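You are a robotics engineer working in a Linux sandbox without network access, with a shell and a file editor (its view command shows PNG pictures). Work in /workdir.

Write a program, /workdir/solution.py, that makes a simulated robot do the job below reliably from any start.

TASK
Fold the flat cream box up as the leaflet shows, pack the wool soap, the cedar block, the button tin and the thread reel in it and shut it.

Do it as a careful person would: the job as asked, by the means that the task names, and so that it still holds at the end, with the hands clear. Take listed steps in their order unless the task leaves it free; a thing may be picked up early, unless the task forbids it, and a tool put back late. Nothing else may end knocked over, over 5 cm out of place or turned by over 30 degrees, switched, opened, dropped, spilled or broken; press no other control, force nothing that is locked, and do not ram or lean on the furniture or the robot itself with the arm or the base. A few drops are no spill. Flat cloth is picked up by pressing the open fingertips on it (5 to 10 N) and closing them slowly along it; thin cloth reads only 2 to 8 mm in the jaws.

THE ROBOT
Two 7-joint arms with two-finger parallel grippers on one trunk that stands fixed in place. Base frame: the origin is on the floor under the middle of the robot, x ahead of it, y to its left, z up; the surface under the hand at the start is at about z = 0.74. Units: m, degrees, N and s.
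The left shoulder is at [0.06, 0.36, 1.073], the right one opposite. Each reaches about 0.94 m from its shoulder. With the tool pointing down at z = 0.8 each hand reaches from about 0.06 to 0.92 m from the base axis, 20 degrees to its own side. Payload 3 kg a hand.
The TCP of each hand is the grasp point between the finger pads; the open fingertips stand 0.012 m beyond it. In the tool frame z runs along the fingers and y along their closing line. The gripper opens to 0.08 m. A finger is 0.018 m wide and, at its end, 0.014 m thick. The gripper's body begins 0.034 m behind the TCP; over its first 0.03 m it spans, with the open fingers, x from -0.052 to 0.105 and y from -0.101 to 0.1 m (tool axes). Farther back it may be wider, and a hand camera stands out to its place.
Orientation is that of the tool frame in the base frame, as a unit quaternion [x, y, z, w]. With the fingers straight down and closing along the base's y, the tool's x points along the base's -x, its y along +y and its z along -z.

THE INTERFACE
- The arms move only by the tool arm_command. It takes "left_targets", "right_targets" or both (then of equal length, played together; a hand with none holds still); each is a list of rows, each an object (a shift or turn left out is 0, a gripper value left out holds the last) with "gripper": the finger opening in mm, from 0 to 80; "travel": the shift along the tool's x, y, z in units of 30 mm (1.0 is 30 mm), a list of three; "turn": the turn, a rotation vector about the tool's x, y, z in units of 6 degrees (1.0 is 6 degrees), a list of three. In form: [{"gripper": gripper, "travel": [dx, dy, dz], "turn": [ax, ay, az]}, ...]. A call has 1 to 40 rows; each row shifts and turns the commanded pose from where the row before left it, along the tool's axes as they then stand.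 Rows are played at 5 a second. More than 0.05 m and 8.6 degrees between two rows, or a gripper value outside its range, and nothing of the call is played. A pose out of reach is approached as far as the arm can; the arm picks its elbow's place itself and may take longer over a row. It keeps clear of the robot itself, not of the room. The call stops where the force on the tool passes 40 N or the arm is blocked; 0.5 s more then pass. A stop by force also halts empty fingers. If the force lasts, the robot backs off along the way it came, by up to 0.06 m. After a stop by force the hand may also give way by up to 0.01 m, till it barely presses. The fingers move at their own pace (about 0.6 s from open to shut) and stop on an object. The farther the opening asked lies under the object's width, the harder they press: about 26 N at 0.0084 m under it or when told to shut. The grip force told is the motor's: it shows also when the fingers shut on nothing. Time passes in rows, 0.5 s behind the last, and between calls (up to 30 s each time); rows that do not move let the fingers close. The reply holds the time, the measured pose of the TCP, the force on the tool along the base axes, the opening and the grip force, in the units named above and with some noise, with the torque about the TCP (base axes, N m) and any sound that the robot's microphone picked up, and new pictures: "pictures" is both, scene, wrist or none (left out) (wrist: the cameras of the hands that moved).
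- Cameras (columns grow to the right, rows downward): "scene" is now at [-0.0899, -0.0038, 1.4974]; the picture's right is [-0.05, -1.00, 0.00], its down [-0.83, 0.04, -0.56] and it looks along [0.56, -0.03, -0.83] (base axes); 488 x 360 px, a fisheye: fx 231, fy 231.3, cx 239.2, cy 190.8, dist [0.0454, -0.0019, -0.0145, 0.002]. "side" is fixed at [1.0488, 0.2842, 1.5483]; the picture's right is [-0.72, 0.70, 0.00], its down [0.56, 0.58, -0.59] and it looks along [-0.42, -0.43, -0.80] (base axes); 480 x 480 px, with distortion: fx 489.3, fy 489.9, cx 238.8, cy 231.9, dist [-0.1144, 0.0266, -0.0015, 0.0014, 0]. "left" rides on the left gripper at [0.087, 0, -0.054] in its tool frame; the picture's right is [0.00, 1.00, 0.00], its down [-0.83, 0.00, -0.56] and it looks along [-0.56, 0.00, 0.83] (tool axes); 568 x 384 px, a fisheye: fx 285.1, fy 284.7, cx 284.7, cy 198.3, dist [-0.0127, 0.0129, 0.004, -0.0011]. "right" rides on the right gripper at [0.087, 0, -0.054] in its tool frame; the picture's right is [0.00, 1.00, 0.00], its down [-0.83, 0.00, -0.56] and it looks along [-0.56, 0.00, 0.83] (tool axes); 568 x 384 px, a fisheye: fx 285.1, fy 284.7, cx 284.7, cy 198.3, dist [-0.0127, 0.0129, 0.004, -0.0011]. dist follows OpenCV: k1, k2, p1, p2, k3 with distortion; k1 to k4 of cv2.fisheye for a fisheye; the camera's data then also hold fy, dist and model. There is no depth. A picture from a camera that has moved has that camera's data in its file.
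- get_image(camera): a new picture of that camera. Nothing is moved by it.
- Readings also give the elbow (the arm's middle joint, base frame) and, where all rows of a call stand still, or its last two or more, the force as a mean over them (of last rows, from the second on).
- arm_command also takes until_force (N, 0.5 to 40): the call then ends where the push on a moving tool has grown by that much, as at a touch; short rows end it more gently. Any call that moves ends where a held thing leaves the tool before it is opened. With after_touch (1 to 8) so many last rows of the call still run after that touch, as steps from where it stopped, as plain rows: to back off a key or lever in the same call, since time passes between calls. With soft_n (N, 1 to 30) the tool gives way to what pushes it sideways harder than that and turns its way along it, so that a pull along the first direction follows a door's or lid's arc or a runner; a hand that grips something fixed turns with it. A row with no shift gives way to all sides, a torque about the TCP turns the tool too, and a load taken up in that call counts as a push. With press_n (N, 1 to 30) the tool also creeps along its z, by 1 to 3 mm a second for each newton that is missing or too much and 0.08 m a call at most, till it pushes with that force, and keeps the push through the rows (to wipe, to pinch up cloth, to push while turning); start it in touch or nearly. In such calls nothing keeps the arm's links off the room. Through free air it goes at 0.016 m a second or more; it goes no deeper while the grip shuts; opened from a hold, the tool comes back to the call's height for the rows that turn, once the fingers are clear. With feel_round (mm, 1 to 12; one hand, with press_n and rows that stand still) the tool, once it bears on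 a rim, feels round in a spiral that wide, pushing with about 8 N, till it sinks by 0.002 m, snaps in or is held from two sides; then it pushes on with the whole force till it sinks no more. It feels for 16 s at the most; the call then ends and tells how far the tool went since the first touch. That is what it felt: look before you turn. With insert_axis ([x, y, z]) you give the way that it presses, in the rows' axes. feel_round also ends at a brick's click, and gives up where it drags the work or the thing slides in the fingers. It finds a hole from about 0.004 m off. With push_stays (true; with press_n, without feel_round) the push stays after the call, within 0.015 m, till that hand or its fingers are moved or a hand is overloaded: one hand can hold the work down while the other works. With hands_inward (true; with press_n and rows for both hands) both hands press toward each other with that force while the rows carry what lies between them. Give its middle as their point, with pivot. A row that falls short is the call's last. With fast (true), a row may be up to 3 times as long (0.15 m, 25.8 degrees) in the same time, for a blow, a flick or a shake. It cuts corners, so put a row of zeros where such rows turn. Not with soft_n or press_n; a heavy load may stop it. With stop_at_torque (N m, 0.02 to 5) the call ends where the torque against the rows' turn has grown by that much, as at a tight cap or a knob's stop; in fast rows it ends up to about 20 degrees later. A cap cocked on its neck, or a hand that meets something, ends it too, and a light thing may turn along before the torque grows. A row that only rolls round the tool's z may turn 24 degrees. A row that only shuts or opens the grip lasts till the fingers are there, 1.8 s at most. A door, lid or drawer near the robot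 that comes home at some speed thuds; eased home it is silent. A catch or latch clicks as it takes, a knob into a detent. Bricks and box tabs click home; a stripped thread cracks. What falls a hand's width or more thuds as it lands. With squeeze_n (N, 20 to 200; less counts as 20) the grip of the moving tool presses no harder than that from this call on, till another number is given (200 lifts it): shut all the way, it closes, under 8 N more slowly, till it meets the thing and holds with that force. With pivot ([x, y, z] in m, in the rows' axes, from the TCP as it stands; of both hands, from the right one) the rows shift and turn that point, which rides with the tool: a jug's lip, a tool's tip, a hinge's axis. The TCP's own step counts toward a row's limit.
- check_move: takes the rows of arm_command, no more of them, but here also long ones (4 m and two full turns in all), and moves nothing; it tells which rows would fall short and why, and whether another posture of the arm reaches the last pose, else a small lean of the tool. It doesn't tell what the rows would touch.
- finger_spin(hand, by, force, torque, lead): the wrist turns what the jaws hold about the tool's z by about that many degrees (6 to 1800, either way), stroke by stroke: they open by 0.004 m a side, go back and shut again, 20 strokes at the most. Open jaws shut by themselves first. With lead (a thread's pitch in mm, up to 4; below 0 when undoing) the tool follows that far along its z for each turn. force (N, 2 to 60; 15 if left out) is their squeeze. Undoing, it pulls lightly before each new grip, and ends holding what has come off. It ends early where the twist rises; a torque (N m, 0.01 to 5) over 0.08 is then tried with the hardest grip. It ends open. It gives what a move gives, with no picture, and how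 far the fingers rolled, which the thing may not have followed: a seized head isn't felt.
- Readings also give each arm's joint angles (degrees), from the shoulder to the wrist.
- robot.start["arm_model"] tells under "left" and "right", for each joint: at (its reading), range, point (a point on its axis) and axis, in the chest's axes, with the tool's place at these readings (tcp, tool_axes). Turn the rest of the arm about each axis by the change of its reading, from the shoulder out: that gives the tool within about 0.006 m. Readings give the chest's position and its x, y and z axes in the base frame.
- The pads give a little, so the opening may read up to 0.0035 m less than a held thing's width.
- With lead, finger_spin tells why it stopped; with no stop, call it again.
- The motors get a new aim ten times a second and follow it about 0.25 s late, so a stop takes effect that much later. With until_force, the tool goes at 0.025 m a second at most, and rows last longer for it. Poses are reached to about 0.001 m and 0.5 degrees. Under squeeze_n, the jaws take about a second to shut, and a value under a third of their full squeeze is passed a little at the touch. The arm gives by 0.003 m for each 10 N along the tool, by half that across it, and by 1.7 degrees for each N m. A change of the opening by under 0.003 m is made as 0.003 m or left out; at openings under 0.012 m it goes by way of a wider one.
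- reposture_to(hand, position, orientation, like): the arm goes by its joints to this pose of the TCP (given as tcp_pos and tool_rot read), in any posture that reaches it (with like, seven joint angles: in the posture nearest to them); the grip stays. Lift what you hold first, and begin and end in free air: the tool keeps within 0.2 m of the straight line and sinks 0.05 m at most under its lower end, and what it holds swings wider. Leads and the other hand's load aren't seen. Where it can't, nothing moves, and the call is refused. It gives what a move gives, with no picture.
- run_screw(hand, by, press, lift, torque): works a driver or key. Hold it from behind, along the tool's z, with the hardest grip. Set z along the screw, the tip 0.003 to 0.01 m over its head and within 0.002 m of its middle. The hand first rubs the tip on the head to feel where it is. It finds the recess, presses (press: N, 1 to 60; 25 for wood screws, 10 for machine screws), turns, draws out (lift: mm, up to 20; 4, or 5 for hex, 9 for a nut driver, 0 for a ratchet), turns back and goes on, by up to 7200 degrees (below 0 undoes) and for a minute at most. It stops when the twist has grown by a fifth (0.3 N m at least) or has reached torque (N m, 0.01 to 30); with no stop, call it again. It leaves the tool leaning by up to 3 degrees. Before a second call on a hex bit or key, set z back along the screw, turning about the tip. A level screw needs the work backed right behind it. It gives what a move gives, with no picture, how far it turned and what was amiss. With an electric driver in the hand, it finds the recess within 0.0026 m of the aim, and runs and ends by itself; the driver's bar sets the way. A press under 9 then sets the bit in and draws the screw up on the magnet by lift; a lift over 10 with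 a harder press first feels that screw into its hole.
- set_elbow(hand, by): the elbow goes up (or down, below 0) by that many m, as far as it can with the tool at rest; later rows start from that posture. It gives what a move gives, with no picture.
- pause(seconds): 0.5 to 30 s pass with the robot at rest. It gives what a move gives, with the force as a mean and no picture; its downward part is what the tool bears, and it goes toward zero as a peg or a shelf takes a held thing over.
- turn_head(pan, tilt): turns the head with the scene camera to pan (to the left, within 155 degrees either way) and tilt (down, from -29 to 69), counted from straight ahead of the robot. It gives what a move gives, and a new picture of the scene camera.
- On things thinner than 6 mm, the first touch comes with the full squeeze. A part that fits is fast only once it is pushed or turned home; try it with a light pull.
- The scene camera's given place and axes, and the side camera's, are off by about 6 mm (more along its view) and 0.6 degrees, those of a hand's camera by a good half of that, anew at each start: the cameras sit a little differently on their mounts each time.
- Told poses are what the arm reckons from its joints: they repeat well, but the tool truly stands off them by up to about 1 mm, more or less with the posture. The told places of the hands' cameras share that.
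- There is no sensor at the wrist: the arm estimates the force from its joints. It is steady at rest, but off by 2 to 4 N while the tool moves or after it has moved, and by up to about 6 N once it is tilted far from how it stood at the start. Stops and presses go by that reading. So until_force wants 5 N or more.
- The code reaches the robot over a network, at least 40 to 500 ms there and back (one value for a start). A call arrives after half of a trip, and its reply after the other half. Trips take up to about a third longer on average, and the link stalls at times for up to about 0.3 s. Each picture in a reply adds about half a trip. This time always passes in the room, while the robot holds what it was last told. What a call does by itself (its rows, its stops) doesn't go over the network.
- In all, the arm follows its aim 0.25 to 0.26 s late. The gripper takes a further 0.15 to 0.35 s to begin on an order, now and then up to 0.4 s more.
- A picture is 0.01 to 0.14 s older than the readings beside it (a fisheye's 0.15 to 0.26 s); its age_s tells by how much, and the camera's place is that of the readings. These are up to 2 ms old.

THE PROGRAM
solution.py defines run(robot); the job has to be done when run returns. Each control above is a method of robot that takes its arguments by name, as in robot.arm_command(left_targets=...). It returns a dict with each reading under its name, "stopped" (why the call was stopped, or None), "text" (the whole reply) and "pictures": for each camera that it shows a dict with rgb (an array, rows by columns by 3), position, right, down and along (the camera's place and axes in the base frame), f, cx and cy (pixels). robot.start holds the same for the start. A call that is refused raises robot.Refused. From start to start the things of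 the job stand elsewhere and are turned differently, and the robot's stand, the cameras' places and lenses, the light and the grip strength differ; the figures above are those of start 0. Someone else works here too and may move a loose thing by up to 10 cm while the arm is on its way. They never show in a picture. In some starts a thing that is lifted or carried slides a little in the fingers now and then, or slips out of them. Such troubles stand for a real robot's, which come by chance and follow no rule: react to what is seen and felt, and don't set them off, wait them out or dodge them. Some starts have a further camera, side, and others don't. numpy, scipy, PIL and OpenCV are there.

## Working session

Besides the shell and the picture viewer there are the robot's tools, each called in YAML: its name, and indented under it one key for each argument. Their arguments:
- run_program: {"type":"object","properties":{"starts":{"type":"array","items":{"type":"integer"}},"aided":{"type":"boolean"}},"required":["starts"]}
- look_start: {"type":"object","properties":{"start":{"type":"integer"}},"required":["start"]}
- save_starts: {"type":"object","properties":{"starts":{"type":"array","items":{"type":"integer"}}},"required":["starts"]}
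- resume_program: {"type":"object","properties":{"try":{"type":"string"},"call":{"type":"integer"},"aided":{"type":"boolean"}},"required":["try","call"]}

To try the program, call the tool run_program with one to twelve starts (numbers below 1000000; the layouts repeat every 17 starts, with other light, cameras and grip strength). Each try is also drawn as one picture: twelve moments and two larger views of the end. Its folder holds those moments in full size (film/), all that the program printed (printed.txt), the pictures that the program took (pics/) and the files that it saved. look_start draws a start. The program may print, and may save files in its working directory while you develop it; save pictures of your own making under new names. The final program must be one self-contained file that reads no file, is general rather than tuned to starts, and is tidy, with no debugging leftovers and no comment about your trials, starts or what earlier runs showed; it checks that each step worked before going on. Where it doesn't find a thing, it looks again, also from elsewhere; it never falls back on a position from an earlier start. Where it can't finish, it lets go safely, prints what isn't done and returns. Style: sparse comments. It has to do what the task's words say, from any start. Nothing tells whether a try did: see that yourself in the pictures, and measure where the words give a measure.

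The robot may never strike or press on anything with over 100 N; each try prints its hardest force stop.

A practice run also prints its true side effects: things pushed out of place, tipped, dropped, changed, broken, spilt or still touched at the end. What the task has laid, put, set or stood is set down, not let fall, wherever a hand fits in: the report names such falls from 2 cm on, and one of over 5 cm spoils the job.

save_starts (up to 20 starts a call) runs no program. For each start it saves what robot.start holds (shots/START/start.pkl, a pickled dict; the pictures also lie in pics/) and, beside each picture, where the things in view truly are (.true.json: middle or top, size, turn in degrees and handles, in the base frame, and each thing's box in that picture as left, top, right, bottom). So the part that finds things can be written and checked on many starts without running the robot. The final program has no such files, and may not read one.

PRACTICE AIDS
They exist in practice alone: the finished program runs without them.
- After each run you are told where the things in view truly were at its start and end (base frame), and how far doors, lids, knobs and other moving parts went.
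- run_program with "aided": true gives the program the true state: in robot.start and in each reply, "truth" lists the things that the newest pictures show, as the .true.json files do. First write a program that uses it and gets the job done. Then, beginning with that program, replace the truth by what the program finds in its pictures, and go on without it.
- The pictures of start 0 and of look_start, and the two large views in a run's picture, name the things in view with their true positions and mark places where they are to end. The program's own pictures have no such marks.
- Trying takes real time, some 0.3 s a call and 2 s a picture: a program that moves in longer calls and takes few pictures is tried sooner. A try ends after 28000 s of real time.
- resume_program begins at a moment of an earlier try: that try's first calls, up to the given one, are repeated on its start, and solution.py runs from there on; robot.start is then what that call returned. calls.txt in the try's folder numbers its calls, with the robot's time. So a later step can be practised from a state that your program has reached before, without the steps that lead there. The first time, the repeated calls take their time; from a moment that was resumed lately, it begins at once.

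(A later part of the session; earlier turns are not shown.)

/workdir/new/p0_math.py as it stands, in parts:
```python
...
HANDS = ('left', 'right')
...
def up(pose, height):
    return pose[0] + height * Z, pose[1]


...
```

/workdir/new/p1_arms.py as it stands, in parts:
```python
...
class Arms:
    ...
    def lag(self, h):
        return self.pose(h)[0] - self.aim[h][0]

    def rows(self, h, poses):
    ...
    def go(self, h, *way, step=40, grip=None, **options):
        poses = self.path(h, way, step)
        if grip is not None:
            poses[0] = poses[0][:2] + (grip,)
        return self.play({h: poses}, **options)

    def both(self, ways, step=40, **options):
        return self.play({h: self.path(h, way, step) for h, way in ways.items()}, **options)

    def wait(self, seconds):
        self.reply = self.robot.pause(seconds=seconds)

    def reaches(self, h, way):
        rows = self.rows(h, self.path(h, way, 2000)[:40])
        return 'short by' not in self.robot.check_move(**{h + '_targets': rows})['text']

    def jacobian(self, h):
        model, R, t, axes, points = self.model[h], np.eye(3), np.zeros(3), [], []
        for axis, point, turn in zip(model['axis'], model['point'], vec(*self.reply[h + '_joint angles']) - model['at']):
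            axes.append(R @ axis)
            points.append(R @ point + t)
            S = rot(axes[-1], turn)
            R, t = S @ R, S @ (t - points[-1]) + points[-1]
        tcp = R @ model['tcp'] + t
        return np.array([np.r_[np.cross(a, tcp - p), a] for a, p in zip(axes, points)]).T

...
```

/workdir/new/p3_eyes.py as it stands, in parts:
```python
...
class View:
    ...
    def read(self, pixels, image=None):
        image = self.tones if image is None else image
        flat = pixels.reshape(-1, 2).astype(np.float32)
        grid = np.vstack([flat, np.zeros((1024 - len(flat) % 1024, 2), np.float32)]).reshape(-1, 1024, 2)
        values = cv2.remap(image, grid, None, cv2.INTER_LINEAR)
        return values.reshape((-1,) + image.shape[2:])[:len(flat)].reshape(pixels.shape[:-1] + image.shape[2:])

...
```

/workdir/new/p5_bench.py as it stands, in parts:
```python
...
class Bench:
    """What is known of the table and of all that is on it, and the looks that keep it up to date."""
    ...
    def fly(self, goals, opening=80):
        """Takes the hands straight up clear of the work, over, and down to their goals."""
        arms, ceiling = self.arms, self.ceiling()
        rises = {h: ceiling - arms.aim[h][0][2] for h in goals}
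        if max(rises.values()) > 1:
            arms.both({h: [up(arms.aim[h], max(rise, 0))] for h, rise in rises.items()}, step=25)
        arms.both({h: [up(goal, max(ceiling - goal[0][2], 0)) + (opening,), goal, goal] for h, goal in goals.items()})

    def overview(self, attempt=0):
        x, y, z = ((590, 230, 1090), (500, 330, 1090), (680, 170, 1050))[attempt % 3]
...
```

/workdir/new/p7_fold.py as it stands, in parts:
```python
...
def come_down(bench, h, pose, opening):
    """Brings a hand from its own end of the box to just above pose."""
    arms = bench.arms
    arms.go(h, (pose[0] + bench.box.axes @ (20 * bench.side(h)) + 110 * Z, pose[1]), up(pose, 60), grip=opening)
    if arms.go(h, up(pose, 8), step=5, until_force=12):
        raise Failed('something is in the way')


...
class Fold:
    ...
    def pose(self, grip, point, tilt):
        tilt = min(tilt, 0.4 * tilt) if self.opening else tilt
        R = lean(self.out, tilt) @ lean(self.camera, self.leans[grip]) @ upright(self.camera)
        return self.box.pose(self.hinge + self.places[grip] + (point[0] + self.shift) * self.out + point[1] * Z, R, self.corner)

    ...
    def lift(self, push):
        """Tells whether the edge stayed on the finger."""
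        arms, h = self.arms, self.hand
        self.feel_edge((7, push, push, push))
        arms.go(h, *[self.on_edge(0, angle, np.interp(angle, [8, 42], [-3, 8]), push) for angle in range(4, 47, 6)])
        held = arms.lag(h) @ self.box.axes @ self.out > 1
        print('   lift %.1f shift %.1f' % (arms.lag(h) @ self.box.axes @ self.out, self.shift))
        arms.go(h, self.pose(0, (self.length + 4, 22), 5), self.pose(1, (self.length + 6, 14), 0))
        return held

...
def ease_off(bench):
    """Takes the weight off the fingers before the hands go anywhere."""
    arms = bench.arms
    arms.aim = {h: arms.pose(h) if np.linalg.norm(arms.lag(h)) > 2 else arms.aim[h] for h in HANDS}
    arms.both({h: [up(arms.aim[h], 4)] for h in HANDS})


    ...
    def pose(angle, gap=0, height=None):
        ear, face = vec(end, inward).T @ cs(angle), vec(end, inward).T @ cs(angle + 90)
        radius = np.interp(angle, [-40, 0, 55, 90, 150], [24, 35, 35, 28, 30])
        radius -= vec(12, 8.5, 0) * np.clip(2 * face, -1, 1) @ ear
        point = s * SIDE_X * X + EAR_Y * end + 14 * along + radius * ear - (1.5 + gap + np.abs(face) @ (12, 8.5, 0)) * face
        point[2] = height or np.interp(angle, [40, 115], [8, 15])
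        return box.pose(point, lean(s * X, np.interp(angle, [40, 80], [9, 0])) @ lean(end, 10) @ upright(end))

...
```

```bash
cd /workdir/new; python3 - <<'E'
s=open('p1_arms.py').read()
s=s.replace('''    def wait(self''','''    def settle(self, hands):
        """In free air the hands are where they were sent; this takes out what adds up over many rows."""
        self.aim.update({h: (self.pose(h)[0], self.aim[h][1]) for h in hands})

    def wait(self''')
a=s.index("    def reaches(self"); b=s.index("    def jacobian"); s=s[:a]+s[b:]
open('p1_arms.py','w').write(s)
s=open('p5_bench.py').read()
s=s.replace('''goal, goal] for h, goal in goals.items()})
''','''goal, goal] for h, goal in goals.items()})
        arms.settle(goals)
''')
open('p5_bench.py','w').write(s)
s=open('p7_fold.py').read()
s=s.replace('''up(pose, 60), grip=opening)
    if arms.go(h, up(pose, 8), step=5''','''up(pose, 55), up(pose, 55), grip=opening)
    arms.settle([h])
    if arms.go(h, up(pose, 8), step=5''')
s=s.replace('''    arms.aim = {h: arms.pose(h) if np.linalg.norm(arms.lag(h)) > 2 else arms.aim[h] for h in HANDS}
    arms.both({h: [up(arms.aim[h], 4)] for h in HANDS})
''','''    arms.both({h: [(arms.pose(h)[0] + 4 * Z, arms.aim[h][1])] for h in HANDS})
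''').replace("@ self.out > 1\n","@ self.out > 2\n")
open('p7_fold.py','w').write(s)
E
cat > extra.py <<'E'
def dbg_front(b): SPLIT[0]=4; PICS[0]=None
STAGES=[Bench.survey,arrange,fold_sides,fold_ears,dbg_front,fold_front,fold_wings,fold_flap]
E
./bld 087 75 fold_sides fold_ears
```

```text
(no output)
```

resume_program:
  try: "087_start9"
  call: 75
  aided: true

```text
start 9: the program ran to its end; ended at 320 s after 89 calls; force stops 1, the hardest at 40 N; side effects: none; picture: runs/089_start9/film.png
truly, at the start (base frame, m): flat cream box middle [0.631, -0.127, 0.741], turned 159.0 degrees; wool soap middle [0.77, -0.28, 0.749], turned 99.0 degrees; flat cream box inside top [0.631, -0.128, 0.743], turned 159.0 degrees; cedar block middle [0.855, -0.137, 0.749], turned 16.0 degrees; button tin middle [0.407, -0.063, 0.749], turned 78.0 degrees; thread reel middle [0.393, -0.203, 0.75], turned 90.0 degrees; box leaflet middle [0.619, -0.488, 0.873], turned -172.0 degrees; flat cream box lid flap middle [0.545, -0.355, 0.741], turned to 0.0 degrees (shut 90.0, open 0.0); flat cream box lid middle [0.572, -0.283, 0.741], turned to -0.0 degrees (shut 90.0, open 0.0); flat cream box right lid wing middle [0.486, -0.253, 0.741], turned to 0.0 degrees (shut 90.0, open 0.0); flat cream box right front ear middle [0.568, -0.009, 0.741], turned to -0.0 degrees (shut 90.0, open 0.0); flat cream box left lid wing middle [0.657, -0.318, 0.741], turned to 0.0 degrees (shut 90.0, open 0.0); flat cream box inner wall middle [0.678, -0.003, 0.741], turned to 0.0 degrees (shut 90.0, open 0.0); flat cream box back wall middle [0.601, -0.207, 0.741], turned to -0.0 degrees (shut 90.0, open 0.0); flat cream box wall top middle [0.67, -0.024, 0.741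], turned to -0.0 degrees (shut 90.0, open 0.0); flat cream box right back ear middle [0.507, -0.171, 0.741], turned to 0.0 degrees (shut 90.0, open 0.0)
truly, at the end (base frame, m): flat cream box middle [0.583, 0.012, 0.742], turned 177.0 degrees; wool soap middle [0.77, -0.28, 0.749], turned 99.0 degrees; flat cream box inside top [0.583, 0.011, 0.743], turned 177.0 degrees; cedar block middle [0.855, -0.137, 0.749], turned 16.0 degrees; button tin middle [0.38, -0.063, 0.749], turned 78.0 degrees; thread reel middle [0.383, -0.203, 0.75], turned 90.0 degrees; flat cream box left front ear middle [0.644, 0.071, 0.762], turned to 92.4 degrees (shut 90.0, open 0.0); flat cream box left back ear middle [0.64, -0.055, 0.762], turned to 88.4 degrees (shut 90.0, open 0.0); flat cream box right back ear middle [0.521, -0.049, 0.761], turned to 87.9 degrees (shut 90.0, open 0.0); flat cream box right front ear middle [0.529, 0.078, 0.761], turned to 90.5 degrees (shut 90.0, open 0.0); flat cream box back wall middle [0.578, -0.074, 0.742], turned to -0.0 degrees (shut 90.0, open 0.0); flat cream box wall top middle [0.589, 0.121, 0.741], turned to -0.0 degrees (shut 90.0, open 0.0); flat cream box front wall middle [0.588, 0.098, 0.741], turned to 0.0 degrees (shut 90.0, open 0.0); flat cream box inner wall middle [0.59, 0.144, 0.741], turned to -0.0 degrees (shut 90.0, open 0.0); flat cream box lid middle [0.574, -0.155, 0.742], turned to 0.0 degrees (shut 90.0, open 0.0); flat cream box left side middle [0.665, 0.008, 0.761], turned to 87.4 degrees (shut 90.0, open 0.0)
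truly, parts that move: flat cream box lid flap turns from 90 (shut) to 0 (open) degrees: 0 at the start, 0 to 0.1 on the way, 0.1 at the end; flat cream box lid turns from 90 (shut) to 0 (open) degrees: -0 at the start, -0 to -0 on the way, 0 at the end; flat cream box right lid wing turns from 90 (shut) to 0 (open) degrees: 0 at the start, 0 to 0.1 on the way, 0.1 at the end; flat cream box right front ear turns from 90 (shut) to 0 (open) degrees: -0 at the start, -52.2 to 158 on the way, 90.5 at the end; flat cream box left lid wing turns from 90 (shut) to 0 (open) degrees: 0 at the start, 0 to 0.1 on the way, 0.1 at the end; flat cream box inner wall turns from 90 (shut) to 0 (open) degrees: 0 at the start, 0 to 0 on the way, -0 at the end; flat cream box back wall turns from 90 (shut) to 0 (open) degrees: -0 at the start, -0 to -0 on the way, -0 at the end; flat cream box wall top turns from 90 (shut) to 0 (open) degrees: -0 at the start, -0 to -0 on the way, -0 at the end
```

```bash
/workdir/new/lg; cd /workdir; grep -E "push_over<act|sweep_ear<act|straighten" $(ls -dt runs/*|head -1)/trace.txt | cut -c1-130 | head -75
```

```text
=== runs/089_start9
  look 79 ag=0.88 at [575.3  13.8 740.2] 178.8 err [ 1.3 -1.2] -0.2
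   lift 2.8 shift 1.0
   STOP 90 stopped in row 5 (left hand): the force on the tool passed its limit at 40 N (the readings are from after the 
folding the right side: stopped in row 5 (left hand): the force on the tool passed its limit at 40 N (the readings are from after the stop); the commanded pose is now the measured one
  look 95 ag=0.88 at [582.3  12.3 740.2] 177.6 err [ 1.3 -0.7] -0.4 Rside=21(13) Rbe=-4(0) Rfe=-3(0)
  look 108 ag=0.88 at [583.6  12.3 740.2] 177.3 err [ 1.6 -0.7] 0.3 Rside=89(90) Rbe=-26(-26) Rfe=-26(-26)
   lift 3.7 shift 0.6
  look 126 ag=0.85 at [583.2  11.3 740.2] 177.0 err [ 0.2 -1.7] 0.0 Lside=87 Lbe=-12(-13) Lfe=-14(-13)
## fold_sides call 126 t 225.4
  look 144 ag=0.81 at [583.8  11.1 740.2] 177.0 err [ 0.8 -0.9] 0.0 Rside=82(83) Rbe=89(88) Lside=81 Lbe=90(88)
  look 164 ag=0.79 at [583.9  11.1 740.2] 177.0 err [ 0.9 -0.9] -0.0 Rside=90 Rfe=91(90) Lside=87(87) Lfe=93(92)
## fold_ears call 164 t 318.8
15:40:28
90 138 push_over<action L[132.2 -34.8 3.2] lag[0 0 0] F[1 0 -0] g3
101 162 push_over<action L[69.3 -34.4 19.5] lag[0.8 0.1 6.9] F[11 -2 16] g0 r F[-3 2 22]
103 175 push_over<action L[124 -35.6 57.3] lag[-0.6 -1.1 -0.4] F[0 -1 -0] g0 r F[-2 3 23]
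119 207 push_over<action l F[6 -1 23] R[-72.2 34 19.8] lag[-4 -0.3 8.5] F[-5 1 18] g0
121 220 push_over<action l F[6 -1 23] R[-125.1 34.9 57.2] lag[0.3 0.4 -0.5] F[-1 1 1] g0
132 242 sweep_ear<action l F[3 -2 17] R[54.7 44 15.6] lag[-0.2 0 0.6] F[0 2 1] g0
134 248 sweep_ear<action l F[3 -2 18] R[66 89.8 64.7] lag[1.3 -0.1 -0.3] F[1 0 1] g0
137 257 sweep_ear<action l F[3 -2 17] R[-55 43.4 15.4] lag[0.9 -0.6 0.4] F[1 1 1] g0
139 263 sweep_ear<action l F[2 -2 16] R[-65 89.8 65 ] lag[0.6 -0.2 0 ] F[0 1 -1] g0
150 284 sweep_ear<action L[57 -44.5 15.4] lag[0 -0.5 0.4] F[0 -1 1] g0 r F[0 2 19]
152 290 sweep_ear<action L[66.8 -91.1 65 ] lag[0.3 -1.1 0 ] F[0 -1 1] g0 r F[-1 2 17]
153 295 straighten<action L[104.8 -28 61.8] lag[0 -0.9 0.4] F[-1 -1 1] g0 r F[0 2 18]
156 304 sweep_ear<action L[-58.7 -44.5 15.4] lag[-1.1 -0.4 0.4] F[0 -1 -0] g0 r F[0 2 19]
158 310 sweep_ear<action L[-68 -90.5 64.8] lag[-1.1 -0.5 -0.2] F[0 0 -0] g0 r F[0 2 18]
159 314 straighten<action L[-105.4 -27.6 61.8] lag[-0.6 -0.5 0.4] F[0 1 0] g0 r F[0 2 19]
```

```bash
cd /workdir/new && ls -la && wc -l p*.py && cat p0_math.py p1_arms.py
```

```text
total 148
drwxr-xr-x  2 agent agent  4096 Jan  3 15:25 .
drwxr-xr-x 10 agent agent  4096 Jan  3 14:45 ..
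-rwxr-xr-x  1 agent agent   666 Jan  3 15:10 bld
-rw-r--r--  1 agent agent  1326 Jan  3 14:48 c1.py
-rw-r--r--  1 agent agent  1850 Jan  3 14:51 c2.py
-rw-r--r--  1 agent agent  1065 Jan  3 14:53 c3.py
-rw-r--r--  1 agent agent  1150 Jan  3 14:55 c4.py
-rw-r--r--  1 agent agent   511 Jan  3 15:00 c5.py
-rw-r--r--  1 agent agent  1409 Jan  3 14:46 chk_col.py
-rw-r--r--  1 agent agent  5134 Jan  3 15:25 dbg.py
-rw-r--r--  1 agent agent   136 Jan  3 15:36 extra.py
-rwxr-xr-x  1 agent agent   174 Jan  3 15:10 lg
-rwxr-xr-x  1 agent agent    93 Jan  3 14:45 mk
-rw-r--r--  1 agent agent  1647 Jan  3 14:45 p0_math.py
-rw-r--r--  1 agent agent  7507 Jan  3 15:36 p1_arms.py
-rw-r--r--  1 agent agent  5855 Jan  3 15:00 p2_model.py
-rw-r--r--  1 agent agent  8909 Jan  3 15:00 p3_eyes.py
-rw-r--r--  1 agent agent  9719 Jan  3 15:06 p4_find.py
-rw-r--r--  1 agent agent  7521 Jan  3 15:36 p5_bench.py
-rw-r--r--  1 agent agent  9477 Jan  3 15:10 p6_move.py
-rw-r--r--  1 agent agent 14492 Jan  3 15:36 p7_fold.py
-rw-r--r--  1 agent agent   304 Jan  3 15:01 r1.py
-rw-r--r--  1 agent agent  1285 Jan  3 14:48 t1.py
-rw-r--r--  1 agent agent  1242 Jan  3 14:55 vt.py
   62 p0_math.py
  169 p1_arms.py
  129 p2_model.py
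  164 p3_eyes.py
  197 p4_find.py
  152 p5_bench.py
  199 p6_move.py
  304 p7_fold.py
 1376 total
"""Folds the flat mailer box, packs four things into it and shuts it.

Lengths are in mm and angles in degrees. A pose is (position, rotation matrix).
The box frame lies under the middle of the box's floor, with y toward the lid.
"""
import re

import cv2
import numpy as np
from scipy.optimize import minimize
from scipy.spatial.transform import Rotation

X, Y, Z = np.eye(3)
HANDS = ('left', 'right')
OUTWARD = {'left': Y, 'right': -Y}


class Failed(Exception):
    """A step did not work; it may be tried again."""


def vec(*parts):
    return np.array(parts, float)


def unit(v):
    return np.asarray(v, float) / np.linalg.norm(v)


def cs(deg):
    return vec(np.cos(np.radians(deg)), np.sin(np.radians(deg)))


def wrap(deg, period=360):
    return (deg + period / 2) % period - period / 2


def rot(axis, deg):
    return cv2.Rodrigues(unit(axis) * np.radians(deg))[0]


def lean(toward, deg):
    return rot(np.cross(Z, toward), deg)


def upright(camera):
    """Tool axes with the fingers down and the hand's camera on the given side."""
    return np.column_stack([unit(camera), np.cross(-Z, unit(camera)), -Z])


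def up(pose, height):
    return pose[0] + height * Z, pose[1]


def line(a, b, step, swing=8):
    """Poses from a to b, at most step mm and swing degrees apart; b may bring an opening."""
    turn = Rotation.from_matrix(a[1].T @ b[1]).as_rotvec()
    n = max(1, int(np.ceil(max(np.linalg.norm(b[0] - a[0]) / step, np.degrees(np.linalg.norm(turn)) / swing))))
    return [(a[0] + (b[0] - a[0]) * k / n, a[1] @ cv2.Rodrigues(turn * k / n)[0]) + (tuple(b[2:]) if k == 1 else ())
            for k in range(1, n + 1)]


# ---------------------------------------------------------------- arms

TIP = 12.0
FINGER = 12.8
JOINT_STIFFNESS = vec(4500, 4500, 3500, 3500, 2000, 2000, 2000)
CAMERA_PLACE = vec(87, 0, -54)
SHOULDER = {h: vec(60, 0, 1073) + 360 * OUTWARD[h] for h in HANDS}


def hand_blocks(opening):
    """The hand as blocks in its tool frame: (block, axis, low or high)."""
    a = opening / 2
    return vec((-9, 9, a, a + 12, -6, 12), (-10.5, 10.5, a + 4, a + 26, -34, -6),
               (-9, 9, -a - 12, -a, -6, 12), (-10.5, 10.5, -a - 26, -a - 4, -34, -6),
               (-21, 21, -100, 100, -55, -34), (-31, 31, -104, 104, -100, -55), (-52, -28, -17, 17, -83, -45),
               (-42, 42, -42, 42, -290, -107), (-30, 30, -95, 95, -160, -107),
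               (25, 75, -6, 6, -95, -68), (66, 109, -17, 17, -92, -50)).reshape(-1, 3, 2)


def hand_points(opening):
    grids = [np.meshgrid(*[np.linspace(lo, hi, max(2, int((hi - lo) / 12) + 1)) for lo, hi in block])
             for block in hand_blocks(opening)]
    return np.vstack([np.stack(grid, -1).reshape(-1, 3) for grid in grids])


def hand_gap(a, b):
    """Distance between two hands, each given as (position, rotation, opening)."""
    gaps = []
    for one, other in ((a, b), (b, a)):
        points = (hand_points(one[2]) @ one[1].T + one[0] - other[0]) @ other[1]
        blocks = hand_blocks(other[2])
        d = np.maximum(blocks[None, :, :, 0] - points[:, None], points[:, None] - blocks[None, :, :, 1])
        gaps.append((np.linalg.norm(np.maximum(d, 0), axis=2) + np.minimum(d.max(2), 0)).min())
    return min(gaps)


def leeway(poses):
    """How much room the arms have at these poses: short of their reach, and clear of each other."""
    wrists = {h: pose[0] - 207 * pose[1][:, 2] for h, pose in poses.items()}
    room = []
    for h, pose in poses.items():
        arm, along = SHOULDER[h] - wrists[h], pose[1][:, 2]
        room.append(712 - np.linalg.norm(arm - 88 * unit(arm - arm @ along * along)))
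        for other in set(poses) - {h}:
            apart = (wrists[other] - wrists[h])[:2]
            room.append(np.linalg.norm(apart - np.clip(apart @ arm[:2] / (arm[:2] @ arm[:2]), 0, 1) * arm[:2]) - 160)
    return min(room)


def bearing(h, R):
    """How far the hand is turned from having its camera outward, away from the robot being negative."""
    camera = R[:, 0]
    return np.degrees(np.arctan2(-camera[0], OUTWARD[h] @ camera))


class Arms:
    """Plays paths of base-frame poses and keeps track of what was commanded."""

    def __init__(self, robot):
        self.robot = robot
        self.reply = robot.start
        self.model = robot.start['arm_model']
        self.aim = {h: self.pose(h) for h in HANDS}

    def pose(self, h):
        return (1000 * vec(*self.reply[h + '_tcp_pos']), Rotation.from_quat(self.reply[h + '_tool_rot']).as_matrix())

    def opening(self, h):
        return 1000 * self.reply[h + '_opening']

    def force(self, h):
        return vec(*self.reply[h + '_force'])

    def lag(self, h):
        return self.pose(h)[0] - self.aim[h][0]

    def rows(self, h, poses):
        (p, R), rows = self.aim[h], []
        for q, Q, *opening in poses:
            rows.append({'travel': (R.T @ (q - p) / 30).tolist(),
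                         'turn': (np.degrees(Rotation.from_matrix(R.T @ Q).as_rotvec()) / 6).tolist()})
            if opening:
                rows[-1]['gripper'] = float(np.clip(opening[0], 0, 80))
            p, R = q, Q
        return rows

    def path(self, h, way, step=40, start=None):
        """Rows through the way's poses; wide turns go round by the side that the wrist allows."""
        poses, a = [], start or self.aim[h]
        for b in way:
            turns = bearing(h, a[1]), bearing(h, b[1])
            if np.ptp(turns) > 150:
                middle = (a[0] + b[0]) / 2, upright(rot(Z, np.mean(turns) * OUTWARD[h][1]) @ OUTWARD[h])
                poses += line(a, middle, step)
                a = middle
            poses += line(a, b, step)
            a = b
        return poses

    def check_gap(self, paths):
        n = len(next(iter(paths.values())))
        opening = {h: self.opening(h) for h in HANDS}
        for i in range(n):
            now = {h: paths[h][i] if h in paths else self.pose(h) for h in HANDS}
            opening.update({h: now[h][2] for h in HANDS if len(now[h]) > 2})
            if (n - 1 - i) % 2 == 0 and np.linalg.norm(now['left'][0] - now['right'][0]) < 260:
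                if hand_gap(*[now[h][:2] + (opening[h],) for h in HANDS]) < -1:
                    raise Failed('the hands would meet')

    def play(self, paths, carrying=False, **options):
        """Plays both hands' rows together; tells whether it ended at a touch."""
        n = max(map(len, paths.values()))
        paths = {h: poses + [poses[-1][:2]] * (n - len(poses)) for h, poses in paths.items()}
        self.check_gap(paths)
        done = 0
        while done < n:
            part = {h: poses[done:done + 40] for h, poses in paths.items()}
            self.reply = self.robot.arm_command(**{h + '_targets': self.rows(h, part[h]) for h in part}, **options)
            stop = self.reply['stopped']
            if not stop and 'out of reach' not in self.reply['text']:
                self.aim.update({h: part[h][-1][:2] for h in part})
                done += 40
                continue
            self.aim.update({h: self.pose(h) for h in part})
            if stop and 'until_force' in options:
                return True
            row = re.search(r'row (\d+)', stop or '')
            if carrying or not row or 'held thing' not in stop:
                raise Failed(stop or 'a pose is out of reach')
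            done += int(row.group(1))
            if done < n:
                rest = {h: line(self.aim[h], poses[done], 10) + poses[done + 1:] for h, poses in paths.items()}
                return self.play(rest, **options)
        return False

    def go(self, h, *way, step=40, grip=None, **options):
        poses = self.path(h, way, step)
        if grip is not None:
            poses[0] = poses[0][:2] + (grip,)
        return self.play({h: poses}, **options)

    def both(self, ways, step=40, **options):
        return self.play({h: self.path(h, way, step) for h, way in ways.items()}, **options)

    def settle(self, hands):
        """In free air the hands are where they were sent; this takes out what adds up over many rows."""
        self.aim.update({h: (self.pose(h)[0], self.aim[h][1]) for h in hands})

    def wait(self, seconds):
        self.reply = self.robot.pause(seconds=seconds)

    def jacobian(self, h):
        model, R, t, axes, points = self.model[h], np.eye(3), np.zeros(3), [], []
        for axis, point, turn in zip(model['axis'], model['point'], vec(*self.reply[h + '_joint angles']) - model['at']):
            axes.append(R @ axis)
            points.append(R @ point + t)
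            S = rot(axes[-1], turn)
            R, t = S @ R, S @ (t - points[-1]) + points[-1]
        tcp = R @ model['tcp'] + t
        return np.array([np.r_[np.cross(a, tcp - p), a] for a, p in zip(axes, points)]).T

    def loaded(self, h, pose, force):
        """The pose to command so that the tool stands at pose while force acts on it."""
        (p, R), J = pose[:2], self.jacobian(h)
        give = J @ (J[:3].T @ force / JOINT_STIFFNESS)
        flex = R @ (vec(0.15, 0.15, 0.3) * (R.T @ force))
        return (p - 1000 * give[:3] - flex, cv2.Rodrigues(-give[3:])[0] @ R) + tuple(pose[2:])
```

```bash
cd /workdir/new && cat p2_model.py p3_eyes.py
```

```text
# ---------------------------------------------------------------- the box

CARD = 3.0
SIDE_X, SIDE_HEIGHT, EAR_Y = 81.4, 38.1, 63.2
FRONT_Y, FRONT_HEIGHT, RIM_WIDTH, INNER_HEIGHT = -66.6, 38.9, 6.9, 37.1
BACK_Y, BACK_HEIGHT, LID_LENGTH, FLAP_HEIGHT = 66.6, 39.0, 122.9, 30.7
WING_X, WING_HEIGHT = 76.9, 30.1
LID_Y = BACK_Y + BACK_HEIGHT
FLAP_Y = LID_Y + LID_LENGTH
RIM_Y = FRONT_Y - FRONT_HEIGHT
INNER_Y = RIM_Y - RIM_WIDTH
SIDES = {1: 'right', -1: 'left'}


class Panel:
    """A convex piece of the flat blank, hinged to its parent at a distance along out."""

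    def __init__(self, name, parent, out, distance, outline):
        self.name, self.parent, self.out = name, parent, out
        self.hinge, self.axis = distance * out + CARD / 2 * Z, np.cross(out, Z)
        corners = np.c_[np.array(outline, float), np.zeros(len(outline))]
        self.corners = corners if np.cross(corners[1] - corners[0], corners[2] - corners[1])[2] > 0 else corners[::-1]
        self.edges = list(zip(self.corners, np.roll(self.corners, -1, 0)))
        self.normals = np.array([unit(np.cross(b - a, Z)) for a, b in self.edges] + [Z, -Z])
        self.limits = np.r_[(self.normals[:-2] * self.corners).sum(1), CARD, 0]

    def joins(self, point):
        return abs((point - self.hinge) @ self.out) < 0.01 and (self.normals @ point < self.limits + 1).all()


def make_panels():
    def whole(*half):
        return list(half) + [(-x, y) for x, y in half[::-1]]

    panels = [Panel('floor', None, Y, 0, whole((SIDE_X, FRONT_Y), (SIDE_X, BACK_Y))),
              Panel('front wall', 'floor', -Y, -FRONT_Y, whole((82.3, FRONT_Y), (82.3, RIM_Y))),
              Panel('rim', 'front wall', -Y, -RIM_Y, whole((78.3, RIM_Y), (78.3, INNER_Y))),
              Panel('inner wall', 'rim', -Y, -INNER_Y, whole((78.3, INNER_Y), (75, INNER_Y - INNER_HEIGHT))),
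              Panel('back wall', 'floor', Y, BACK_Y, whole((81, BACK_Y), (81, LID_Y))),
              Panel('lid', 'back wall', Y, LID_Y, whole((WING_X, LID_Y), (WING_X, FLAP_Y))),
              Panel('flap', 'lid', Y, FLAP_Y, whole((71.7, FLAP_Y), (60, FLAP_Y + FLAP_HEIGHT)))]
    top, tip, edge = SIDE_X + SIDE_HEIGHT, WING_X + WING_HEIGHT, INNER_Y - INNER_HEIGHT
    for s, side in SIDES.items():
        panels.append(Panel(side + ' tab', 'inner wall', -Y, -edge,
                            vec((26.5, edge), (28.5, edge - 3), (60, edge - 3), (62, edge)) * (s, 1)))
        panels.append(Panel(side + ' side', 'floor', s * X, SIDE_X,
                            vec((SIDE_X, -EAR_Y), (top, -EAR_Y), (top, EAR_Y), (SIDE_X, EAR_Y)) * (s, 1)))
        for e, end, y in ((1, ' back', 110.7), (-1, ' front', 113.8)):
            panels.append(Panel(side + end + ' ear', side + ' side', e * Y, EAR_Y,
                                vec((84, EAR_Y), (117.5, EAR_Y), (117.5, y - 20), (107.5, y), (84, y)) * (s, e)))
        panels.append(Panel(side + ' wing', 'lid', s * X, WING_X,
                            vec((WING_X, 112), (90, 117.5), (100, 129.5), (tip, 146), (tip, 210.5), (WING_X, 222)) * (s, 1)))
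    return panels


PANELS = make_panels()
NAMES = [panel.name for panel in PANELS]


def edge_samples():
    """Rows of point, direction out of the panel, face normal, panel number, and whether it is a crease."""
    rows = []
    for k, panel in enumerate(PANELS[1:], 1):
        for (a, b), out in zip(panel.edges, panel.normals):
            crease = panel.joins((a + b) / 2)
            n = int(np.linalg.norm(b - a) / 5)
            for t in (np.arange(n) + 1) / (n + 1):
                point = a + t * (b - a)
                if any(child.parent == panel.name and child.joins(point) for child in PANELS):
                    continue
                rows.append(np.r_[point + 1.4 * crease * out, out, -Z, k, crease])
                if not crease:
                    rows.append(np.r_[point + CARD * Z, out, Z, k, 0])
    return np.array(rows)


def carries(parent, name):
    return name is not None and (name == parent or carries(parent, PANELS[NAMES.index(name)].parent))


EDGES = edge_samples()
EDGE_PANEL = EDGES[:, 9].astype(int)
CARRIED = {name: np.array([carries(name, other) for other in NAMES]) for name in NAMES}


class Box:
    """Where the box stands and how far each crease is folded."""

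    def __init__(self, origin, yaw, angles=None):
        self.origin, self.yaw = vec(*origin), yaw
        self.angles = dict(angles or dict.fromkeys(NAMES[1:], 0.0))

    def but(self, shift=0, turn=0, angles=()):
        return Box(self.origin + shift, self.yaw + turn, {**self.angles, **dict(angles)})

    @property
    def axes(self):
        return rot(Z, self.yaw)

    def world(self, points):
        return self.origin + np.asarray(points, float) @ self.axes.T

    def local(self, points):
        return (points - self.origin) @ self.axes

    def pose(self, point, R, tool_point=TIP * Z):
        """The tool's pose with a point of it at a place, all given in the box frame."""
        return self.world(point - R @ tool_point), self.axes @ R

    def frames(self):
        frames = {'floor': (self.axes, self.origin)}
        for panel in PANELS[1:]:
            (R, t), S = frames[panel.parent], rot(panel.axis, self.angles[panel.name])
            frames[panel.name] = R @ S, t + R @ (panel.hinge - S @ panel.hinge)
        return [frames[name] for name in NAMES]

    def corners(self):
        return [panel.corners @ R.T + t for panel, (R, t) in zip(PANELS, self.frames())]

    def solids(self):
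        return [(panel.normals @ R.T, panel.limits + panel.normals @ R.T @ t - 0.6)
                for panel, (R, t) in zip(PANELS, self.frames())]

    def edges(self):
        R, t = (np.array(part)[EDGE_PANEL] for part in zip(*self.frames()))
        point, out, face = (np.einsum('nij,nj->ni', R, EDGES[:, k:k + 3]) for k in (0, 3, 6))
        return point + t, out, face


# ---------------------------------------------------------------- pictures

def hidden(eye, points, solids):
    """Which points lie behind one of the convex solids, each given by its faces' normals and limits."""
    covered = np.zeros(len(points), bool)
    for normals, limits in solids:
        rate, room = (eye - points) @ normals.T, limits - points @ normals.T
        t = room / np.where(np.abs(rate) < 1e-9, 1e-9, rate)
        enter, leave = np.where(rate < 0, t, 0).max(1), np.where(rate < 0, 1, t).min(1)
        covered |= np.maximum(enter, 0) < np.minimum(leave, 1)
    return covered


class View:
    """A picture; fix is its camera's mounting error (shift and turn), wood the table's tone as that camera sees it."""

    def __init__(self, camera, picture, hands, fix, wood):
        self.camera, self.picture, self.fix, self.wood = camera, picture, fix, wood
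        self.told = vec(picture['right'], picture['down'], picture['along'])
        smooth = cv2.GaussianBlur(picture['rgb'].astype(np.float32), (0, 0), 0.7)
        red, green, blue = np.log(smooth + 6).transpose(2, 0, 1)
        self.tones = np.dstack([(red + 2 * green + blue) / 4, red - green, blue - green]).astype(np.float32)
        self.lit = cv2.erode((cv2.blur(smooth.max(2), (3, 3)) > 5).astype(np.float32), np.ones((7, 7)), borderValue=0)
        self.hands = []
        for p, R, opening in hands:
            blocks = hand_blocks(opening)
            for block in blocks[:-2] if np.linalg.norm(p + R @ CAMERA_PLACE - self.eye) < 20 else blocks:
                normals = np.vstack([R.T, -R.T])
                self.hands.append((normals, np.r_[block[:, 1], -block[:, 0]] + normals @ p + 3))

    @property
    def eye(self):
        return 1000 * vec(*self.picture['position']) + self.fix[:3] @ self.told

    def project(self, points):
        c, k = self.picture, self.picture['dist']
        axes = cv2.Rodrigues(np.radians(self.fix[3:]))[0].T @ self.told
        x, y, z = np.moveaxis((points - self.eye) @ axes.T, -1, 0)
        r = np.hypot(x, y) + 1e-9
        t = np.arctan2(r, z)
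        scale = t * (1 + np.polyval(np.r_[k[3::-1], 0], np.minimum(t, 1.5) ** 2)) / r
        return np.stack([c['cx'] + c['f'] * x * scale, c['cy'] + c['fy'] * y * scale], -1)

    def read(self, pixels, image=None):
        image = self.tones if image is None else image
        flat = pixels.reshape(-1, 2).astype(np.float32)
        grid = np.vstack([flat, np.zeros((1024 - len(flat) % 1024, 2), np.float32)]).reshape(-1, 1024, 2)
        values = cv2.remap(image, grid, None, cv2.INTER_LINEAR)
        return values.reshape((-1,) + image.shape[2:])[:len(flat)].reshape(pixels.shape[:-1] + image.shape[2:])

    def sees(self, points, solids=()):
        return (self.read(self.project(points), self.lit) > 0.9) & ~hidden(self.eye, points, self.hands + list(solids))

    def sees_map(self, points, solids=()):
        coarse = points[::3, ::3]
        seen = self.sees(coarse.reshape(-1, 3), solids).reshape(coarse.shape[:2]).astype(np.uint8)
        return cv2.erode(seen, np.ones((2, 2))).repeat(3, 0).repeat(3, 1)[:len(points), :points.shape[1]] > 0

    def slopes(self, pixels, normals, reach):
        """Changes of tone per pixel along each normal, every half pixel out to reach."""
        along = np.arange(-reach - 0.5, reach + 0.6, 0.5)[:, None, None] * normals[:, None, None]
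        across = vec(-2, -1, 0, 1, 2)[:, None] * (normals[:, ::-1] * (1, -1))[:, None, None]
        tones = self.read(pixels[:, None, None] + along + across).mean(2)
        return tones[:, 2:] - tones[:, :-2]


class Outline:
    """The box's edges that a view should show, and how strongly it shows an edge near each."""

    def __init__(self, view, box, reach, solids=(), only=None):
        points, out, face = box.edges()
        toward = view.eye - points
        distance = np.linalg.norm(toward, axis=1)
        face_on, cut_on = (face * toward).sum(1) / distance, (out * toward).sum(1) / distance
        cut_width = CARD * cut_on * view.picture['f'] / distance
        crease = EDGES[:, 10] > 0
        folded = vec(0, *[box.angles[name] for name in NAMES[1:]])[EDGE_PANEL] > 40
        on_face = face_on > 0.08
        raised = points[:, 2] > box.origin[2] + 5
        keep = np.where(crease, folded & (on_face | (cut_on > 0.08)), on_face | (cut_width > 1.5) & raised)
        keep &= True if only is None else only[EDGE_PANEL]
        keep[keep] = view.sees(points[keep], box.solids() + list(solids))
        self.points, self.panel = points[keep], EDGE_PANEL[keep]
        out, face, on_face, cut_width, crease = (part[keep] for part in (out, face, on_face, cut_width, crease))

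        pixels = view.project(self.points)
        J = np.stack([view.project(self.points + axis) - pixels for axis in (X, Y, Z)], 2)
        normals = np.einsum('nij,nj->ni', J, np.cross(out, face))[:, ::-1] * (1, -1)
        away = np.einsum('nij,nj->ni', J, np.where(on_face[:, None], out, face))
        normals *= (np.sign((normals * away).sum(1)) / (np.linalg.norm(normals, axis=1) + 1e-9))[:, None]
        self.gradient = np.einsum('ni,nij->nj', normals, J)

        light, red, blue = np.moveaxis(view.slopes(pixels, normals, reach), -1, 0)
        darker = np.where(crease, 0, np.where(on_face, 1 * (cut_width > 0.7), -1))[:, None]
        light = np.where(darker == 0, 0.7 * light, np.maximum(-darker * light, 0))
        warmer = np.maximum(red - 0.5 * blue, 0) * (darker >= 0)
        self.strength = np.hypot(light, 2.2 * warmer)
        self.offsets = np.arange(-reach, reach + 0.1, 0.5)

    def nearest(self, spread):
        """Offset in pixels and weight of the likeliest edge at each point."""
        s, rows = self.strength, np.arange(len(self.strength))
        peaks = (s[:, 1:-1] >= s[:, :-2]) & (s[:, 1:-1] > s[:, 2:])
        rating = peaks * np.tanh(s[:, 1:-1] / 0.12) * np.exp(-0.5 * (self.offsets[1:-1] / spread) ** 2)
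        k = rating.argmax(1) + 1
        before, top, after = s[rows, k - 1], s[rows, k], s[rows, k + 1]
        offset = self.offsets[k] + 0.25 * (after - before) / np.maximum(2 * top - before - after, 1e-6)
        return offset, top ** 4 / (top ** 4 + 0.045 ** 4) * (rating.max(1) > 0)

    def agreement(self, spread=1.2):
        offset, weight = self.nearest(spread)
        return weight * np.exp(-0.5 * (offset / spread) ** 2)


def fit_box(views, box, doubt, spreads=(5, 4, 3, 2, 1.5, 1, 1), solids=()):
    """Fits the box to the views' edges; doubt names what may change, and by about how much."""
    keys = list(doubt)
    sigma, moved = vec(*doubt.values()), np.zeros(len(keys))
    for spread in spreads:
        A, b = np.diag(sigma ** -2), -moved / sigma ** 2
        frames = dict(zip(NAMES, box.frames()))
        for view in views:
            outline = Outline(view, box, int(2 * spread) + 1, solids)
            P, columns = outline.points, []
            for key in keys:
                if key in NAMES:
                    (R, t), panel = frames[key], PANELS[NAMES.index(key)]
                    motion = np.radians(np.cross(R @ panel.axis, P - t - R @ panel.hinge)) * CARRIED[key][outline.panel, None]
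                elif key == 'yaw':
                    motion = np.radians(np.cross(Z, P - box.origin))
                elif key in ('x', 'y', 'z'):
                    motion = np.eye(3)['xyz'.index(key)]
                else:
                    axis = -view.told[key[1] % 3] * (key[0] == view.camera)
                    motion = axis if key[1] < 3 else np.radians(np.cross(axis, P - view.eye))
                columns.append((outline.gradient * motion).sum(1))
            J = np.array(columns).T
            offset, weight = outline.nearest(spread)
            weight = 0.5 * weight / (1 + (offset / (0.8 * spread)) ** 2) ** 2 / spread
            A, b = A + J.T @ (weight[:, None] * J), b + J.T @ (weight * offset)
        step = np.linalg.solve(A, b)
        moved += step
        change = dict(zip(keys, step))
        box = box.but(vec(*[change.get(k, 0) for k in 'xyz']), change.get('yaw', 0),
                      {name: box.angles[name] + change[name] for name in keys if name in NAMES})
        for camera, fix in {view.camera: view.fix for view in views}.items():
            fix += [change.get((camera, k), 0) for k in range(6)]
    return box


def agreement(views, box, solids=()):
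    values = np.concatenate([Outline(view, box, 3, solids).agreement() for view in views])
    return values.sum() / (len(values) + 5)


def scan_crease(views, box, name, angles, solids=()):
    """The box with one crease at the angle where the most of what it carries meets an edge."""
    def support(guess):
        outlines = [Outline(view, guess, 4, solids, CARRIED[name]) for view in views]
        return sum((outline.agreement(1.8) - 0.4).sum() for outline in outlines)

    return max((box.but(angles={name: angle}) for angle in angles), key=support)
```

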